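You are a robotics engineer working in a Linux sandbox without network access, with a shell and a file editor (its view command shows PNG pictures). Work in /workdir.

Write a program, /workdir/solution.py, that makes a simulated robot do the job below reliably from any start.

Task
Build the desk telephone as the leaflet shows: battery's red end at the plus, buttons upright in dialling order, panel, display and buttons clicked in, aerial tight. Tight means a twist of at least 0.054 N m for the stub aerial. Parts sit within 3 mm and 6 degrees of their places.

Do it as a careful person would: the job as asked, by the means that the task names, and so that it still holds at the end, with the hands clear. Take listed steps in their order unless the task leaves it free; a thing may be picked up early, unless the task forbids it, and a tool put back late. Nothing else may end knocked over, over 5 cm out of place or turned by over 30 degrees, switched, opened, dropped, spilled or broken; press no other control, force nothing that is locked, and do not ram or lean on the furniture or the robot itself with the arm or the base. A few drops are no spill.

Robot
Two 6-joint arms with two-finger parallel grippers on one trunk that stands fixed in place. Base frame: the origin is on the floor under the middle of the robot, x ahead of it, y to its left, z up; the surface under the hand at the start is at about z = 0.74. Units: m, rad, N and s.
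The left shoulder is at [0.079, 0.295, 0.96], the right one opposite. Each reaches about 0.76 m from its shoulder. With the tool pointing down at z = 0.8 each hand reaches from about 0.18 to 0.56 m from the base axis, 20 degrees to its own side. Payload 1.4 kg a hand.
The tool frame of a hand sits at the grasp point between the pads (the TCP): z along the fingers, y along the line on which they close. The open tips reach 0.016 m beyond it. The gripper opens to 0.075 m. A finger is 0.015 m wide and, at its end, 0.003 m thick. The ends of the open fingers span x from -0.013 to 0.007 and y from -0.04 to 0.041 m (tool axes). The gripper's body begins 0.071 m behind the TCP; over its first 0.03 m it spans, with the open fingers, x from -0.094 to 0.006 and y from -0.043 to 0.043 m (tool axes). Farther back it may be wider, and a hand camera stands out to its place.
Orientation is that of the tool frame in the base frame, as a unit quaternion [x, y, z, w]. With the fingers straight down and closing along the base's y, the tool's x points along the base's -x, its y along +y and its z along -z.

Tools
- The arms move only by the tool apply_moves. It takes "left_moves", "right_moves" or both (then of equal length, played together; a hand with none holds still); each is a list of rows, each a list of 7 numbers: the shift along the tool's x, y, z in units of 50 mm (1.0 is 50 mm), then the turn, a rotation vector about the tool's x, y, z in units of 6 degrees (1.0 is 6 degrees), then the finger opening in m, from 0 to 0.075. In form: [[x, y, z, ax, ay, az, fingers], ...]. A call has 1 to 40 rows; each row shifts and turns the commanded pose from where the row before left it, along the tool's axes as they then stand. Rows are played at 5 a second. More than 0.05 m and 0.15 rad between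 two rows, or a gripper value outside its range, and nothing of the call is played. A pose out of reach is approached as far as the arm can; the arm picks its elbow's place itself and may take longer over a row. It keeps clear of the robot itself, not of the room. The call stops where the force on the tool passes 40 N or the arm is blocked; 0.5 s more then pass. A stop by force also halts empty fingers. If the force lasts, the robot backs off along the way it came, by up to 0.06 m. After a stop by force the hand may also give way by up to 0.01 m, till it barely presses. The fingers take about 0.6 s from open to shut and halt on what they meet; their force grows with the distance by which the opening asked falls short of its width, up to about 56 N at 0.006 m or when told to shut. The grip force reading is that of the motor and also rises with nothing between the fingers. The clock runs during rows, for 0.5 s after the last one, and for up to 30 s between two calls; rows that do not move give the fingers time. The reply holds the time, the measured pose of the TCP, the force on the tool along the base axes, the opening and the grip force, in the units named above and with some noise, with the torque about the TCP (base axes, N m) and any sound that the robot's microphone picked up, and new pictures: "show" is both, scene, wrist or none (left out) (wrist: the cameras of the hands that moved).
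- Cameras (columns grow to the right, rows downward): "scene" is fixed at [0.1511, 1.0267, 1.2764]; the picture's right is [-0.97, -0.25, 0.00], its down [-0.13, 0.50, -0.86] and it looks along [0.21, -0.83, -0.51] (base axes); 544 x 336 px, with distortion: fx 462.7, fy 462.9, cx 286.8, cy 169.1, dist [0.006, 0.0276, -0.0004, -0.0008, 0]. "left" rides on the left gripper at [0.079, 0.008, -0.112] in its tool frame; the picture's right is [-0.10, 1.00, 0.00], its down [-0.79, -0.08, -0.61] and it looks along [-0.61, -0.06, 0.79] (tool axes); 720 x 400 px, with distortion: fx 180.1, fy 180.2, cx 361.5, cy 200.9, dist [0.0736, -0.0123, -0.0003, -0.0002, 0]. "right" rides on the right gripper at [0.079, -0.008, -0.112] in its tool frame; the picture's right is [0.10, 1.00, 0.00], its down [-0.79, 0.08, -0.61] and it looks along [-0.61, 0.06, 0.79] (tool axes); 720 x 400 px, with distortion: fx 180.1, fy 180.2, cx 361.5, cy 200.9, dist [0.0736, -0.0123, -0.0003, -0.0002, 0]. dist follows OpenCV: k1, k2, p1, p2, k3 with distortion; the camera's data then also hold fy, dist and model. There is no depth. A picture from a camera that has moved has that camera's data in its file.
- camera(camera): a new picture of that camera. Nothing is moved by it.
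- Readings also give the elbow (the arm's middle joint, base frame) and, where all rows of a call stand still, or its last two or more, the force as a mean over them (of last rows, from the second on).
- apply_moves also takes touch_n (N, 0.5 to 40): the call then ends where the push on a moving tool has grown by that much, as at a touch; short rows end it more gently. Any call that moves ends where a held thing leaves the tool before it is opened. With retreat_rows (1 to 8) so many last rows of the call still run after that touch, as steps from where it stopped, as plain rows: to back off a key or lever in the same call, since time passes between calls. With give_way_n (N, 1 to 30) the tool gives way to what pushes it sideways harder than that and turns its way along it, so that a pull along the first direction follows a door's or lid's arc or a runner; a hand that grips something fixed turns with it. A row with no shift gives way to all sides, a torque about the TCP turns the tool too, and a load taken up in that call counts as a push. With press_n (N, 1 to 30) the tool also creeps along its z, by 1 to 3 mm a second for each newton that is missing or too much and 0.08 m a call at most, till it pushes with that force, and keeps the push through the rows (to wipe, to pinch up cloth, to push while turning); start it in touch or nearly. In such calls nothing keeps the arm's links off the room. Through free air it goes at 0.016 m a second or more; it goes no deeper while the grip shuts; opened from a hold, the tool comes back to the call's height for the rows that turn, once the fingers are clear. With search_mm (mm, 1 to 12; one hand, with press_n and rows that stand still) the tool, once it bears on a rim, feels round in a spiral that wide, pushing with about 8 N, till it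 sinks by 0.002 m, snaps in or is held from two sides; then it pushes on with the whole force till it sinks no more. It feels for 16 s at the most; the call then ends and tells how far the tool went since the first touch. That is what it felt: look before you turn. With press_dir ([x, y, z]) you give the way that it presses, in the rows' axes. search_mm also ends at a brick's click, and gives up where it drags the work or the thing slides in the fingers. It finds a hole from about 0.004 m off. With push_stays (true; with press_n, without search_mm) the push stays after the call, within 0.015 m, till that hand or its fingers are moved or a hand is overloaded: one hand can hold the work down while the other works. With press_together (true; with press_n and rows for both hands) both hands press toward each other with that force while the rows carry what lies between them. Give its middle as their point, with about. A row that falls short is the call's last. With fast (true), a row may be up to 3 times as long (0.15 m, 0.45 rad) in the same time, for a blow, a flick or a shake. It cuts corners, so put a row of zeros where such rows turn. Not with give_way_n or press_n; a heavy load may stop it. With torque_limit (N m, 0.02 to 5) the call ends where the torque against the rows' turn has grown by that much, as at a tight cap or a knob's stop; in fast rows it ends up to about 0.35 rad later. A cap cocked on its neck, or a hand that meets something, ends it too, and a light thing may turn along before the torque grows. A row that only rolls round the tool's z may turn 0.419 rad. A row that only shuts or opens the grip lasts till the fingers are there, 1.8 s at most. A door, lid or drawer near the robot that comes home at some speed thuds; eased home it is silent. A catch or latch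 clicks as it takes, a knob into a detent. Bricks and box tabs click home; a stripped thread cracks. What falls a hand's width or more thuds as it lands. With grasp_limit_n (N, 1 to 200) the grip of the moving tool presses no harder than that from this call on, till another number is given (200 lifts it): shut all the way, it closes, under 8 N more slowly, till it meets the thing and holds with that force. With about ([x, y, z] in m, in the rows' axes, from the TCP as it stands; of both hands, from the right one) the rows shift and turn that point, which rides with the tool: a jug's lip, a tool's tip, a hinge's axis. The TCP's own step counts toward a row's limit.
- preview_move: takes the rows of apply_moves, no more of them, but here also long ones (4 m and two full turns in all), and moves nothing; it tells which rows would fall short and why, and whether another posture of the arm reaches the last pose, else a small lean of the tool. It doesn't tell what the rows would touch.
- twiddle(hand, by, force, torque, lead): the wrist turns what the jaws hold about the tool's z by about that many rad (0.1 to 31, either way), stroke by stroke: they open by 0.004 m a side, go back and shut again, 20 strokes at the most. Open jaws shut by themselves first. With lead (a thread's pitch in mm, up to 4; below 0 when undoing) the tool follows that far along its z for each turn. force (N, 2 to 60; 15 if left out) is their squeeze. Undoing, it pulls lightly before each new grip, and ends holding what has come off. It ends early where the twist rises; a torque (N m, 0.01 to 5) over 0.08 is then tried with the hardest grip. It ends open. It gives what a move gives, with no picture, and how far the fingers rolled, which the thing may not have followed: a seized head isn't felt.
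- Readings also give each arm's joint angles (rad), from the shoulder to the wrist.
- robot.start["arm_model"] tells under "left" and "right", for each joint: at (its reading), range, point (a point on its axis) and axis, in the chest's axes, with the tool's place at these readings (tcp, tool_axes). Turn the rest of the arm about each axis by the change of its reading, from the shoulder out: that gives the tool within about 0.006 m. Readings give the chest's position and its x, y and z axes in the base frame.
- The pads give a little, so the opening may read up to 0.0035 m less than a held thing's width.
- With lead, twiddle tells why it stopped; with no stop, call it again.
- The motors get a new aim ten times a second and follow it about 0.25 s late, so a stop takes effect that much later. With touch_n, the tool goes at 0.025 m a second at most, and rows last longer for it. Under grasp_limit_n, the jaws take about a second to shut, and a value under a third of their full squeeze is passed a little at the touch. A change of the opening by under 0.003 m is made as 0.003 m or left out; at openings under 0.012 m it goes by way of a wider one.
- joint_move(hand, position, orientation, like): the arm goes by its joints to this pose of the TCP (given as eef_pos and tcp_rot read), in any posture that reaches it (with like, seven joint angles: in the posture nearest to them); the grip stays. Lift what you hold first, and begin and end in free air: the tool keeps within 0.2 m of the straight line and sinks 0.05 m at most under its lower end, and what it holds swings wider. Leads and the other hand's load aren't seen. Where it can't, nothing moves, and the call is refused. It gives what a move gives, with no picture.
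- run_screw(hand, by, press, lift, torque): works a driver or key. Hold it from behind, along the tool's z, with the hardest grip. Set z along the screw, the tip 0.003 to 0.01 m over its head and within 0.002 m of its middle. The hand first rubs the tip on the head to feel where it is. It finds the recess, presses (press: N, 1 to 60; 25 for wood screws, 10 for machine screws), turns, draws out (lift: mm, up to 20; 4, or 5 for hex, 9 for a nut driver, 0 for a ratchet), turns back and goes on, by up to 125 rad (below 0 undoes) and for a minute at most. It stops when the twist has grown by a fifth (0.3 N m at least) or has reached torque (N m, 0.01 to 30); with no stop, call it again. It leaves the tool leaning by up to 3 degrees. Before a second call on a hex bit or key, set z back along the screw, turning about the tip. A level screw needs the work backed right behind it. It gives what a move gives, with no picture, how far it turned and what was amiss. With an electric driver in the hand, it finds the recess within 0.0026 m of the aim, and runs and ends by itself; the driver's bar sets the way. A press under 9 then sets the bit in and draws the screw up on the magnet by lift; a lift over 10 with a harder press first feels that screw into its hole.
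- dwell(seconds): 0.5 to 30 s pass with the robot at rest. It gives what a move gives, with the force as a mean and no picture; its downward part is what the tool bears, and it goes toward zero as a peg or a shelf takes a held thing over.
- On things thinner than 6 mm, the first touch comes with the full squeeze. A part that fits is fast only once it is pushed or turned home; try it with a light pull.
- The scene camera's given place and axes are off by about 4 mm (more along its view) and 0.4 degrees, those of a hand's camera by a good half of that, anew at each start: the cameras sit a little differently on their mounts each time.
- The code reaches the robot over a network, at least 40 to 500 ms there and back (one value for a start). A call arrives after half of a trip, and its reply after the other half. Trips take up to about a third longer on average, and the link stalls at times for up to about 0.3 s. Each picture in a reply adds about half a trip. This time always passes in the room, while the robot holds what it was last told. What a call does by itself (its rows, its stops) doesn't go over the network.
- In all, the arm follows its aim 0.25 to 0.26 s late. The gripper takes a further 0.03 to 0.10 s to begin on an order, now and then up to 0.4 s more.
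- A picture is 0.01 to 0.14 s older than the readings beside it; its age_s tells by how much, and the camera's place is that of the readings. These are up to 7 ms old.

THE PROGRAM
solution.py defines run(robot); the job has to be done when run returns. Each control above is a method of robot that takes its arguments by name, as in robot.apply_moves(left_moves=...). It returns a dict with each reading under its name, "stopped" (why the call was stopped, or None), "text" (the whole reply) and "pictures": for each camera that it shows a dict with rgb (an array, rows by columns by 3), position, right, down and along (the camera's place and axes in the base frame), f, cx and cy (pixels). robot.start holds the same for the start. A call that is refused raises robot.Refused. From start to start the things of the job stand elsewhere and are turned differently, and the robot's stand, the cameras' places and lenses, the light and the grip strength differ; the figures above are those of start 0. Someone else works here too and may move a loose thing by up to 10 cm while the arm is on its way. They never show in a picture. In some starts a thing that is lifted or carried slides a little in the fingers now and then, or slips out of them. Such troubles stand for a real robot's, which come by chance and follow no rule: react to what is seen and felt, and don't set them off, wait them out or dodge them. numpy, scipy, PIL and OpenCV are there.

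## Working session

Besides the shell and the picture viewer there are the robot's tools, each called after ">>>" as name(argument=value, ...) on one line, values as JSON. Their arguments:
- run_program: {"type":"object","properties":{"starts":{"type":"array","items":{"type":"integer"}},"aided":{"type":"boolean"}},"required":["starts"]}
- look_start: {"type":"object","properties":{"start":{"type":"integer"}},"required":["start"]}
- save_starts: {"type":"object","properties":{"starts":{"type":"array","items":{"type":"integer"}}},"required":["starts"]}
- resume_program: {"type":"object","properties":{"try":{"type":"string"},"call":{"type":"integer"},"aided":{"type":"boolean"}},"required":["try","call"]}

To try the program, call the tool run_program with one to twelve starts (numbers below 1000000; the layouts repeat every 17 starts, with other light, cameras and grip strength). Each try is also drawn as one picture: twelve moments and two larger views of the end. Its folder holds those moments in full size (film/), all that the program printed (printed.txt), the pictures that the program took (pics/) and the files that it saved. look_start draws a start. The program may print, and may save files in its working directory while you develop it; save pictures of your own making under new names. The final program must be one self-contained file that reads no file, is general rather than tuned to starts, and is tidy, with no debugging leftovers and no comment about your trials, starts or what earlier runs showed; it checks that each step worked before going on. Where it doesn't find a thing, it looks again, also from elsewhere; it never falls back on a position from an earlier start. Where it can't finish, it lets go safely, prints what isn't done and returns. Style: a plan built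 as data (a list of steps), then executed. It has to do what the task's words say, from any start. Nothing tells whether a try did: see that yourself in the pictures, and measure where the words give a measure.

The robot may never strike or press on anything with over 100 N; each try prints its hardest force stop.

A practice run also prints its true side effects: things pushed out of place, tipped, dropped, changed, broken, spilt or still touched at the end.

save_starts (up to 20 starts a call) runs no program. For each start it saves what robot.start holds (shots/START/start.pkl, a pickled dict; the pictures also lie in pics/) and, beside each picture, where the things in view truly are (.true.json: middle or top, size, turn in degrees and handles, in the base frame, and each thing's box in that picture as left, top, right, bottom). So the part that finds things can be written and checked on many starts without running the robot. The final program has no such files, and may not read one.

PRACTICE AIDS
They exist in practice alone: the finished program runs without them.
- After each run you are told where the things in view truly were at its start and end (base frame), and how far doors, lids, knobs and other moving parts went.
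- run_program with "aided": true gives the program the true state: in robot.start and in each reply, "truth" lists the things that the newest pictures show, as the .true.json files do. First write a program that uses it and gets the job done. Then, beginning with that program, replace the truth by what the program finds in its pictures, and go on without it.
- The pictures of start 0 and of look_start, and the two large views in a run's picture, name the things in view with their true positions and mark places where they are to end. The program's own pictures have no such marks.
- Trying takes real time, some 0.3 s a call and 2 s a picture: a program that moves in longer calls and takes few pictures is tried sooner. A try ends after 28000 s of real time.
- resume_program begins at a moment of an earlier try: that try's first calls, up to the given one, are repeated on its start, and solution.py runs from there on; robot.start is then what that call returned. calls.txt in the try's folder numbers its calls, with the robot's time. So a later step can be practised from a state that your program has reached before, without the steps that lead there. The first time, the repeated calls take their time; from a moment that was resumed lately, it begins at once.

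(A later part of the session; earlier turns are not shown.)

```bash
cd /workdir; ls; ls src dev; wc -l src/*.py; cat src/a_geo.py src/g_parts.py src/h_arm.py
```

```text
__pycache__
dev
old
pics
runs
shots
solution.py
src
start0
tools_truth.py
dev:
ba.py
ba0.py
calls.py
data.py
ex1.py
ex10.py
ex11.py
ex12.py
ex2.py
ex3.py
ex4.py
ex5.py
ex6.py
ex7.py
ex8.py
ex9.py
exlib.py
g_collect.py
g_collect8.py
g_make.py
harness.py
held_collect.py
ins.py
kin0.py
known0.py
lib0.py
load.py
mk.sh
models.py
n.sh
pv.py
replay.py
resume.sh
save.sh
sheet.py
snap.py
state.py
t_drift.py
t_drift2.py
t_find.py
t_held.py
t_held2.py
t_lag.py
t_lag2.py
t_look.py
t_over.py
t_plan.py
t_rails.py
t_read.py
t_sup.py
t_why.py
t_why2.py
t_why3.py
track.py
tw_lib.py
tw_lib2.py
v5.py
vis0.py
x_aer.py
xarm.py

src:
a_geo.py
b_shape.py
c_chain.py
d_view.py
e_hand.py
f_calib.py
g_parts.py
h_arm.py
i_room.py
j_world.py
k_find.py
ka_read.py
l_route.py
m_look.py
n_skills.py
o_plan.py
    84 src/a_geo.py
   129 src/b_shape.py
    71 src/c_chain.py
   257 src/d_view.py
    53 src/e_hand.py
    99 src/f_calib.py
   235 src/g_parts.py
   195 src/h_arm.py
    53 src/i_room.py
   242 src/j_world.py
   139 src/k_find.py
   140 src/ka_read.py
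   139 src/l_route.py
   194 src/m_look.py
   295 src/n_skills.py
    88 src/o_plan.py
  2413 total
import collections
import copy
import functools
import itertools
import re

import cv2
import numpy as np
from scipy import fft
from scipy.linalg import block_diag
from scipy.ndimage import minimum
from scipy.optimize import linear_sum_assignment
from scipy.spatial import ConvexHull
from scipy.spatial.transform import Rotation

MM = 0.001
DEG = np.pi / 180
UP = np.array([0.0, 0.0, 1.0])


# ---------------------------------------------------------------- poses (4 x 4 matrices)

def unit(v):
    return v / (np.linalg.norm(v, axis=-1, keepdims=True) + 1e-12)


def rotation(vector):
    return cv2.Rodrigues(np.asarray(vector, float))[0]


def rotvec(matrix):
    return Rotation.from_matrix(matrix[:3, :3]).as_rotvec()


def pose(position=(0, 0, 0), turn=None):
    T = np.eye(4)
    T[:3, 3] = position
    if turn is not None:
        T[:3, :3] = turn
    return T


def shift(x=0.0, y=0.0, z=0.0):
    return pose((x, y, z))


def spin(axis, degrees):
    return pose(turn=rotation(np.eye(3)["xyz".index(axis)] * degrees * DEG))


def flat_pose(x, y, z, yaw):
    return shift(x, y, z) @ spin("z", yaw)


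def inverse(T):
    return pose(-T[:3, :3].T @ T[:3, 3], T[:3, :3].T)


def apply(T, points):
    return np.asarray(points, float) @ T[:3, :3].T + T[:3, 3]


def nudge(T, d):
    """T shifted by d[:3] and turned by d[3:] about its own origin, both in the outer axes."""
    return pose(T[:3, 3] + d[:3], rotation(d[3:]) @ T[:3, :3])


def gap(A, B):
    """The nudge that takes B to A."""
    return np.r_[A[:3, 3] - B[:3, 3], rotvec(A[:3, :3] @ B[:3, :3].T)]


def yaw_of(T):
    return np.degrees(np.arctan2(T[1, 0], T[0, 0]))


def wrap(degrees, period=360.0):
    return (degrees + period / 2) % period - period / 2


def angle_between(a, b):
    return np.degrees(np.arccos(np.clip(np.dot(unit(a), unit(b)), -1, 1)))




# ---------------------------------------------------------------- the parts (mm; origin at the bottom's middle)

MAT_TOP, MAT_THICKNESS = 0.746, 0.006
KEYS = {name: (-50 + 32 * column, 14 - 27 * row)
        for row, names in enumerate([["1", "2", "3", "call"], "456", "789", "*0#"])
        for column, name in enumerate(names)}


def mat_shape():
    shape = Shape(8.0)
    shape.box(-174.6, 174.6, -429.8, 429.8, -6, 0, edges=False)
    shape.loop(rectangle(0, 0, 349.2, 859.6), 0, (0, 1), (1, 0), ROUND, 0.5)
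    shape.loop(rectangle(0, 0, 349.2, 859.6), -6, (0, -1), (1, 0), ROUND, 0.2)
    shape.loop(rectangle(0, 0, 336.2, 846.6), 0, (0, 1), (0, 1), LINE)
    return shape.done()


def base_shape():
    shape = Shape()
    shape.loop(rectangle(0, 0, 190, 180), 24, (0, 1), (1, 0))
    shape.loop(rectangle(0, 0, 190, 180), 0, (1, 0), (1, 0), weight=0.1)
    for x, y in rectangle(0, 0, 190, 180):
        shape.edge((x, y, 0), (x, y, 24), (x, 0, 0), (0, y, 0))
    shape.loop(rectangle(29, 0, 125.5, 173.5), 24, (0, 1), (-1, 0))
    shape.loop(rectangle(29, 0, 125.5, 173.5), 5, (0, 1), (-1, 0), HOLLOW, 0.5)
    shape.ring(29, 0, 125.5, 173.5, 3.2, 0, 24)
    shape.box(-95, 95, -90, 90, 0, 5, edges=False)
    shape.box(-95, -34, -90, 90, 0, 16, edges=False)
    shape.box(-95, -34, -33.8, 33.8, 0, 24, edges=False)
    for y in (-59, 59):
        shape.pocket(-66, y, 45.4, 45.4, 24, 2.5)
        shape.loop(rectangle(-66, y, 45.4, 45.4), 16, (0, 1), (-1, 0), HOLLOW, 0.5)
        shape.ring(-66, y, 45.4, 45.4, 3, 0, 21.5)
        shape.ring(-66, y, 50.4, 50.4, 3.7, 0, 24)
    shape.mark(rectangle(2, -42, 52, 38), 9)
    shape.loop(rectangle(2, -42, 47, 33), 7.9, (-1, 1), (-1, 1))
    shape.mark(rectangle(58, -42, 44, 44), 9)
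    shape.mark(circle(58, -42, 19.4, 32), 9)
    for x, y in itertools.product((-13, 71), (23, 65)):
        shape.lathe(x, y, [(4, 5), (4, 9)], foot=0)
    for x in (-14, 72):
        shape.lathe(x, 44, [(2, 5), (2, 14), (0.8, 16)], sides=12, foot=0)
    return shape.done()


def panel_shape():
    shape = Shape()
    shape.loop(rectangle(0, 0, 132, 180), 14, (0, 1), (1, 0))
    shape.loop(rectangle(0, 0, 132, 180), 4.4, (1, 0), (1, 0), weight=0.3)
    shape.box(-62, 62, -86, 86, 0, 4.4, edges=False)
    shape.box(-66, 66, -90, 90, 4.4, 7, edges=False)
    for x, y in KEYS.values():
        shape.pocket(x, y, 20.6, 14.6, 14, 1.2)
        shape.loop(rectangle(x, y, 20.6, 14.6), 7, (0, 1), (-1, 0), HOLLOW, 0.5)
    for y0, y1 in ((-90, -74.3), (-59.7, -47.3), (-32.7, -20.3), (-5.7, 6.7), (21.3, 90)):
        shape.box(-66, 66, y0, y1, 7, 13, edges=False)
    for x0, x1, y1 in ((-66, -60.3, 22), (-39.7, -28.3, 22), (-7.7, 3.7, 22), (24.3, 35.7, 22), (56.3, 66, 22),
                       (35, 57, 6.7)):
        shape.box(x0, x1, -90, y1, 7, 13, edges=False)
    shape.loop(rectangle(-14, 60, 88, 40), 24, (0, 1), (1, 0))
    shape.loop(rectangle(-14, 60, 88, 40), 14, (0, 1), (1, 0), HOLLOW, 0.5)
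    shape.pocket(-14, 60, 80.7, 32.7, 24, 1.3)
    shape.loop(rectangle(-14, 60, 80.7, 32.7), 14, (0, 1), (-1, 0), HOLLOW, 0.5)
    shape.ring(-14, 60, 80.7, 32.7, 3.6, 13, 22.9)
    shape.lathe(50, 74, [(3, 13), (3, 20), (2, 21)], sides=12, foot=0)
    return shape.done()


def battery_shape():
    shape = Shape(2.0)
    shape.box(-23, 23, -16, 16, 0, 12, foot=0.3)
    shape.edge((8.3, -16, 12), (8.3, 16, 12), UP, UP)
    return shape.done()


def speaker_shape():
    shape = Shape(2.0)
    shape.lathe(0, 0, [(18, 0), (18, 3.7)], sides=24, foot=0.5)
    shape.lathe(0, 0, [(11, 3.7), (11, 14)], sides=20, foot=0.1)
    return shape.done()


def board_shape():
    shape = Shape()
    shape.box(-50, 50, -28, 28, 0, 1.6, foot=0.3)
    shape.box(-17, 17, -14, 14, 1.6, 10.6, foot=0.1)
    for x in (-43, 43):
        shape.mark(circle(x, 0, 2.7, 8), 1.6, 0.7)
    return shape.done()


def display_shape():
    shape = Shape()
    shape.box(-40, 40, -16, 16, 0, 18, foot=0.3)
    shape.mark(rectangle(0, 3.8, 72.7, 20.3), 18)
    shape.mark(rectangle(0, -10.3, 31.7, 3.3), 18)
    return shape.done()


def button_shape():
    shape = Shape(1.5)
    shape.box(-10, 10, -7, 7, 0, 17)
    return shape.done()


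def aerial_shape():
    shape = Shape(2.0)
    shape.lathe(0, 0, [(9.2, 0), (9.2, 14)], sides=20)
    shape.lathe(0, 0, [(7.1, 14), (6.5, 67)], sides=20, foot=0)
    return shape.done()


def handset_shape():
    shape = Shape()
    for y in (-59, 59):
        shape.rounded(-22.1, 22.1, y - 22.1, y + 22.1, 0, 27, 4.9, foot=0.3)
    shape.rounded(-19, 19, -76.2, 76.2, 19.6, 36, 5.9)
    return shape.done()


def rails_shape():
    shape = Shape()
    shape.box(-50, 50, -28, 28, -8, 0)
    return shape.done()


def spot_shape():
    shape = Shape()
    shape.box(-1, 1, -1, 1, -1, 0)
    return shape.done()


def seat(x, y, z):
    return shift(x * MM, y * MM, z * MM)


def grips(tip, closing, width, pitches, cost=0.0, back=0.0, floor=-99.0):
    """Ways to hold a part, each as (the tool's pose in the part's frame, the width between the fingers, a cost).

    The fingertips lie round the point `tip`, drawn `back` along the fingers and kept above `floor`, and close along
    the part's axis `closing`. At pitch 0 they come from above; a greater pitch leans the hand toward its camera.
    """
    down = {"x": spin("z", 90), "y": spin("z", 0), "z": spin("x", 90)}[closing] @ spin("y", 180)
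    return [(seat(*tip[:2], max(tip[2], floor + 6.4 * abs(np.sin(pitch * DEG)))) @ down @ spin("z", flip)
             @ spin("y", -pitch) @ shift(z=-TIP - back * MM), width * MM, cost) for flip in (0, 180) for pitch in pitches]


class Kind:
    """What parts of one sort have in common.

    `paint` lists patches (middle and size, in mm) with their tint, and `sides` the ways they may lie, each with the
    height where their outline is crispest. Turned about their upright by one of the `twins` (degrees), they are as
    before. They may be let go on the mat while they still lean by `slack` degrees.
    """

    def __init__(self, shape, ways, paint=(), sides=(), twins=(0,), slack=0):
        self.shape, self.sides = shape, sides
        ways = [way for way in ways if shape.distance(apply(way[0], hand_points(75)[1])).min() > 0.008]
        self.tools, self.widths, self.costs = map(np.array, zip(*ways))
        self.twins = np.array([spin("z", degrees) for degrees in twins])
        self.paint = [((middle + grid(*[(-0.5, 0, 0.5)] * 3) * size) * MM, tint) for middle, size, tint in paint]
        tips = self.tools @ shift(z=TIP)
        between = np.linalg.inv(tips)[:, None] @ tips
        tilts = np.degrees(np.arccos(np.clip(between[..., 2, 2], -1, 1)))
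        tilts[(between[..., 1, 1] < 0.999) | (abs(between[..., :3, 3]).max(-1) > 0.002) | (tilts > slack + 1)] = np.inf
        self.neighbours, self.tilts = np.argsort(tilts)[:, :5], np.sort(tilts)[:, :5]


LEANS, ALL_ROUND, UPRIGHT = range(-30, 41, 10), range(-180, 180, 10), np.eye(4)
MAT = mat_shape()
BASE = Kind(base_shape(), grips((-64.4, 0, 12), "x", 61.3, LEANS, 0.3) + grips((93.4, 0, 10), "x", 3.3, LEANS, 0.2)
            + grips((0, 88.4, 10), "y", 3.3, LEANS) + grips((0, -88.4, 11), "y", 3.3, LEANS),
            [((0, 0, 15), (160, 150, 0), PALE)], [(UPRIGHT, 24)])
PANEL = Kind(panel_shape(), grips((-8, 60, 16.5), "y", 40, LEANS, floor=15)
             + grips((28.2, 60, 16.5), "x", 3.6, LEANS, 0.5, floor=15),
             [((0, 0, 14), (110, 160, 0), DARK)], [(UPRIGHT, 14)])
BATTERY = Kind(battery_shape(), grips((0, 0, 6.5), "y", 32, LEANS) + grips((0, 0, 6.5), "x", 46, LEANS, 0.1),
               [((-7, 0, 12), (26, 25, 0), GREEN), ((16, 0, 12), (8, 24, 0), RED)], [(UPRIGHT, 12)], slack=10)
SPEAKER = Kind(speaker_shape(), grips((0, 0, 7), "y", 22, LEANS, floor=5),
               [((0, 0, 14), (10, 10, 0), OTHER), ((0, 0, 4), (22, 22, 0), OTHER)], [(UPRIGHT, 3)], range(0, 360, 15), 10)
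BOARD = Kind(board_shape(), grips((0, 0, 4.5), "y", 28, LEANS, floor=2.8)
             + grips((0, 0, 4.5), "x", 34, LEANS, 0.05, floor=2.8),
             [((side * 35, 0, 1.6), (20, 44, 0), GREEN) for side in (-1, 1)], [(shift(z=0.008), 9), (UPRIGHT, 3)],
             slack=10)
DISPLAY = Kind(display_shape(), grips((0, 0, 11.5), "y", 32, LEANS),
               [((0, 4, 18), (60, 12, 0), PALE)] + [((side * 28, -11, 18), (14, 4, 0), DARK) for side in (-1, 1)],
               [(UPRIGHT, 17)], slack=10)
BUTTON = Kind(button_shape(), grips((0, 0, 8.5), "x", 20, ALL_ROUND, 0.0, 1.5)
              + grips((0, 0, 8.5), "y", 14, ALL_ROUND, 0.05, 1.5) + grips((0, 0, 8.5), "z", 17, ALL_ROUND, 0.1, 1.5),
              [((0, 0, 8.5), (16, 10, 13), BRIGHT)], [(UPRIGHT, 17), (spin("x", 90), 14), (spin("y", 90), 20)], slack=20)
AERIAL = Kind(aerial_shape(), grips((0, 0, 35), "x", 13.6, [0]) + grips((0, 0, 38), "x", 13.6, [-55, -45, 45, 55])
              + grips((0, 0, 32), "x", 13.8, [-125, -110, -90, -70, 70, 90, 110, 125], 0.0, -3.0),
              [((0, 0, 34), (6, 6, 58), DARK)], [(spin("x", 92.5), 9), (UPRIGHT, 9)], range(0, 360, 15))
HANDSET = Kind(handset_shape(), grips((0, 0, 14), "x", 38, LEANS) + grips((0, -20, 14), "x", 38, LEANS, 0.3)
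               + grips((0, 20, 14), "x", 38, LEANS, 0.3), [((0, 0, 36), (24, 140, 0), PALE)], [(UPRIGHT, 29)], (0, 180))
CASED = Kind(BASE.shape.joined(PANEL.shape, seat(29, 0, 19.8)), grips((-91.8, 59, 18), "x", 6.3, [0]),
             [((-64, 0, 24), (50, 160, 0), PALE), ((29, 0, 34), (120, 160, 0), DARK)], [(UPRIGHT, 29)])
SPOT = Kind(spot_shape(), grips((0, 0, 0), "y", 0, LEANS, floor=0), twins=range(0, 180, 15))


class Part(Body):
    """A part with its `seat` in the base's frame, which it enters `depth` (mm) before it is home.

    One that clicks in has a `spot` to press on. `misses` counts the pictures in a row that have not borne it out,
    `fumbles` the times that the fingers have failed to take it, and `screwed` how far (rad) it has been screwed on.
    """

    def __init__(self, name, kind, place=None, depth=0, spot=None):
        super().__init__(kind.shape, None)
        self.name, self.kind, self.seat, self.depth, self.spot = name, kind, place, depth * MM, spot
        self.fitted, self.raised, self.leeway = False, 0.0, None
        self.misses, self.fumbles, self.screwed, self.last_seen = 0, 0, 0.0, None
        self.evidence, self.margins = np.zeros((len(KEYS), 4)), (0, 0)

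    def lose(self, near):
        """Forgets where the part is and how it lies, but for a point that it should be near."""
        self.T, self.last_seen, self.misses = None, near, 0
        self.evidence, self.margins = 0 * self.evidence, (0, 0)

    def trust(self, within):
        """Lets the part count as a landmark that lies `within` so many mm of where it is believed."""
        A = lever(pose(self.middle), self.T)
        self.leeway = A @ spread(within, within * MM / max(self.shape.radius, 0.03) / DEG) @ A.T


def all_parts():
    parts = [Part("base", BASE), Part("speaker", SPEAKER, seat(58, -42, 5), 4),
             Part("battery", BATTERY, seat(2, -42, 5), 4), Part("board", BOARD, seat(29, 44, 9), 7),
             Part("panel", PANEL, seat(29, 0, 19.8), 4.4, seat(-2, 0.5, 14)),
             Part("display", DISPLAY, seat(15, 60, 33.8), 10, seat(0, 0, 18)),
             Part("aerial", AERIAL, seat(79, 74, 35.3), 5.5), Part("handset", HANDSET, seat(-66, 0, 16), 8)]
    parts += [Part("button " + key, BUTTON, seat(29 + x, y, 26.8), 7, seat(0, 0, 17)) for key, (x, y) in KEYS.items()]
    return {part.name: part for part in parts}


# ---------------------------------------------------------------- moving an arm

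RESTS = {"left": flat_pose(0.24, 0.45, 1.0, 30) @ spin("y", 180), "right": shift(0.25, -0.31, 1.0) @ spin("y", 180)}
SWAYS = [(3, 0), (-3, 0), (0, 3), (0, -3), (4, -3), (4, 3), (-4, 3), (-4, -3)]  # mm along the tool's x and y


class Trouble(Exception):
    """A step did not go as it should."""


class Halted(Trouble):
    """A move was stopped on its way."""


class Sounds(list):
    """The words for what has been heard since a part was last taken up."""

    @property
    def clicked(self):
        return self.count("snap") + self.count("click") > self.count("pop")


def tool_reading(reply, side):
    return pose(reply[side + "_eef_pos"], Rotation.from_quat(reply[side + "_tcp_rot"]).as_matrix())


class Arm:
    """One arm. `T` is where its tool truly is; `read` and `aim` are its measured and its commanded pose.

    The part that is `held` by its `grip` lies at `hold` in the tool's frame, where pictures show it with `clearness`.
    """

    def __init__(self, robot, side, sounds):
        start = robot.start
        self.robot, self.side, self.sounds = robot, side, sounds
        self.chain = Chain(start["arm_model"][side], pose(start["chest position"], np.array(start["chest axes"]).T))
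        self.calibration = Calibration(self.chain)
        self.take(start)
        self.aim, self.opening = self.read, OPEN
        self.mount = inverse(self.read) @ View(start["pictures"][side]).T
        self.held = self.hold = self.grip = self.clearness = None

    def take(self, reply):
        self.reply = reply
        self.read = tool_reading(reply, self.side)
        self.sounds += re.findall("[a-z]+", reply.get("heard") or "")
        self.width = reply[self.side + "_width"]
        self.push = reply.get(self.side + "_mean force", reply[self.side + "_force"])[2]

    @property
    def T(self):
        return self.calibration.truth(self.read)[0]

    @property
    def holding(self):
        return self.held is not None and self.width > max(self.held.kind.widths[self.grip] - 0.006, 0.0012)

    def own_view(self, view):
        """A picture of this hand's camera in the tool's frame, where only the gripper hides anything."""
        own = view.from_hand(self.mount)
        own.blockers = [Body(gripper(round(self.width / MM)), np.eye(4))]
        return own

    def fit_held(self, view, hold, doubt=None):
        """Fits the held part to a picture, given how it may lie off a hold, about the pinch. Also returns the support."""
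        pinch = lever(shift(z=TIP / 2), hold)
        body = Body(self.held.shape, hold, None if doubt is None else pinch @ doubt @ pinch.T)
        support = adjust([self.own_view(view)], [body], (1,) if doubt is None else (3, 2, 1.5, 1, 1))[0][0]
        return body.T, support

    def watch_held(self, view):
        """Keeps the known hold unless the picture clearly shows that the part has slid or pivoted between the jaws.

        Returns whether the part shows at all.
        """
        own, shape, before = self.own_view(view), self.held.shape, self.fit_held(view, self.hold)[1]
        downward = np.r_[self.T[2, :3] * [1, 0, 1], 0, 0, 0] * 2 * MM
        hold, after = self.fit_held(view, self.hold, spread(0.3, [0.4, 2, 0.4]) + np.outer(downward, downward))
        if after < 0.75 * self.clearness:
            slides, options = grid(range(-10, 11), [0], range(-6, 13), [0], [0], [0]) * MM, []
            for pitch in range(-40, 41, 5):
                body = Body(shape, shift(z=TIP / 2) @ spin("y", pitch) @ shift(z=-TIP / 2) @ self.hold)
                scores, amount = agreement([own], body, slides, 12)
                options.append((scores.max() / amount, nudge(body.T, slides[scores.argmax()])))
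            for _, guess in sorted(options, key=lambda option: -option[0])[:3]:
                other, support = self.fit_held(view, guess, spread([1.5, 0.3, 1.5], [0.4, 3, 0.4]))
                hold, after = (other, support) if support > after + 0.1 else (hold, after)
        moved = own.project(apply(hold, shape.points)) - own.project(apply(self.hold, shape.points))
        note('      held %.2f -> %.2f' % (before, after), mmdeg(gap(hold, self.hold)), '%.2f' % ((after - before) * np.sqrt(2 * np.mean(moved ** 2))))  #D
        if after > before + 0.1 and (after - before) * np.sqrt(2 * np.mean(moved ** 2)) > 0.4:
            self.hold = hold
        return max(before, after) > min(0.3, 0.5 * self.clearness)

    def command(self, aims, rest=0, **options):
        """Leads the commanded pose through the aims, in straight lines, and stays for `rest` rows."""
        rows = []
        for aim in aims:
            start, change = self.aim, gap(aim, self.aim)
            count = int(max(1, np.ceil(np.linalg.norm(change[:3]) / 0.047), np.ceil(np.linalg.norm(change[3:]) / 0.14)))
            for k in range(count):
                step = inverse(self.aim) @ nudge(start, change * (k + 1) / count)
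                along, about = step[:3, 3].round(4), rotvec(step).round(4)
                rows.append([*(along / 0.05).tolist(), *(about / (6 * DEG)).tolist(), self.opening])
                self.aim = self.aim @ pose(along, rotation(about))
        rows += [[0, 0, 0, 0, 0, 0, self.opening]] * rest
        for first in range(0, len(rows), 40):
            self.take(self.robot.apply_moves(**{self.side + "_moves": rows[first:first + 40]}, **options))
            if self.reply["stopped"] or np.linalg.norm(gap(self.aim, self.read)[:3]) > 0.05:
                self.aim = self.read
                raise Halted(f"the {self.side} arm was held up: {self.reply['stopped'] or 'out of reach'}")
            if self.held and not self.holding:
                raise Trouble(f"the {self.held.name} has left the fingers")

    def mend_aim(self):
        """In free air: allows for rows that the robot has cut short, which leaves its aim about where the tool is."""
        lag = gap(self.aim, self.read)
        if np.linalg.norm(lag[:3]) > 0.011 or np.linalg.norm(lag[3:]) > 3.5 * DEG:
            note('   MEND', mmdeg(lag))  #D
            self.aim = self.read

    def set_fingers(self, opening, rest=3):
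        self.opening = float(np.clip(opening, 0, OPEN))
        self.command([], rest)

    def step(self, T, rise=0.0, rest=2):
        """Moves the aim by what lies between the tool and a true pose nearby.

        With `rise` it comes down from that far above, so that the joints' friction acts alike every time.
        """
        target = self.calibration.reading(T)
        if self.chain.solve(target)[1] < -0.12:
            raise Trouble(f"the {self.side} arm can't reach there")
        aim = nudge(self.aim, gap(target, self.read))
        if np.linalg.norm(gap(aim, target)[:3]) > 0.022:
            raise Trouble(f"something is in the {self.side} hand's way")
        self.command([shift(z=rise * share) @ aim for share in ((1, 1, 0.75, 0.5, 0.25, 0) if rise else (0,))], rest)

    def lift(self, height):
        goal = self.calibration.reading(shift(z=height) @ self.T)
        try:
            self.command([goal])
        except Halted:
            if self.held or "left the tool" not in str(self.reply["stopped"]):
                raise
            self.command([goal])

    def error(self, T, point):
        """By how much a point of the tool has still to move to be where it is at T."""
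        return apply(T, point) - apply(self.T, point)

    def settle(self, T, within=1.0, turn=1.0, point=(0, 0, TIP), tries=6):
        """Corrects till a point of the tool is `within` so many mm of where it is at T, and the tool within `turn`
        degrees. Returns whether it got there."""
        for attempt in range(tries + 1):
            error = self.error(T, point)
            askew = np.linalg.norm(gap(T, self.T)[3:]) > turn * DEG and attempt < tries / 2
            if not askew and np.linalg.norm(error * [1, 1, 0.5]) < within * MM * (1 + 0.1 * attempt):
                return True
            if attempt < tries:
                sideways = unit(np.cross(UP, self.T[:3, 3] - self.chain.points[0]))
                held_back = (error - sideways * (sideways @ error)) * (0.4 if np.linalg.norm(error) < 0.004 else 0)
                self.step(shift(*-held_back) @ (T if askew else shift(*error) @ self.T), 0.008)
                if self.push > 12:
                    raise Trouble(f"the {self.side} hand came down on something")
        return False

    def press(self, force):
        """Pushes down in steps, up to that force or till something clicks."""
        start, depth = self.aim, 0.0
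        downward = gap(self.calibration.reading(shift(z=-0.01) @ self.T), self.read) / 0.01
        while not self.sounds.clicked and self.push < force - 1 and depth < 0.035:
            depth += np.clip((force - self.push) / 3000, 0.0015, 0.004)
            self.command([nudge(start, downward * depth)], 3)
            note('      press %.1f' % (depth / MM), self.reply.get(self.side + '_mean force'), (self.T[:3, 3] / MM).round(1), extra(self.reply))  #D

    def feel(self, sunk):
        """Bears on what the held part has met, and sways to one side after another till the part has `sunk` in."""
        axes, swayed = spin("z", yaw_of(self.T))[:3, :2], np.zeros(3)
        self.press(8)
        for sway in SWAYS:
            if self.sounds.clicked or sunk():
                break
            self.command([shift(*axes @ sway * MM - swayed - 0.5 * MM * UP) @ self.aim], 2)
            note('      sway', sway, self.reply.get(self.side + '_mean force'), (self.T[:3, 3] / MM).round(1), extra(self.reply))  #D
            swayed = axes @ sway * MM
            self.press(8)
        if swayed.any():
            self.command([shift(*-swayed / 2) @ self.aim], 2)

    def ease(self):
        """Takes back most of a push, but never so much that the hand pulls."""
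        if self.push > 5:
            self.command([nudge(self.read, gap(self.aim, self.read) * 4 / self.push)], 2)
```

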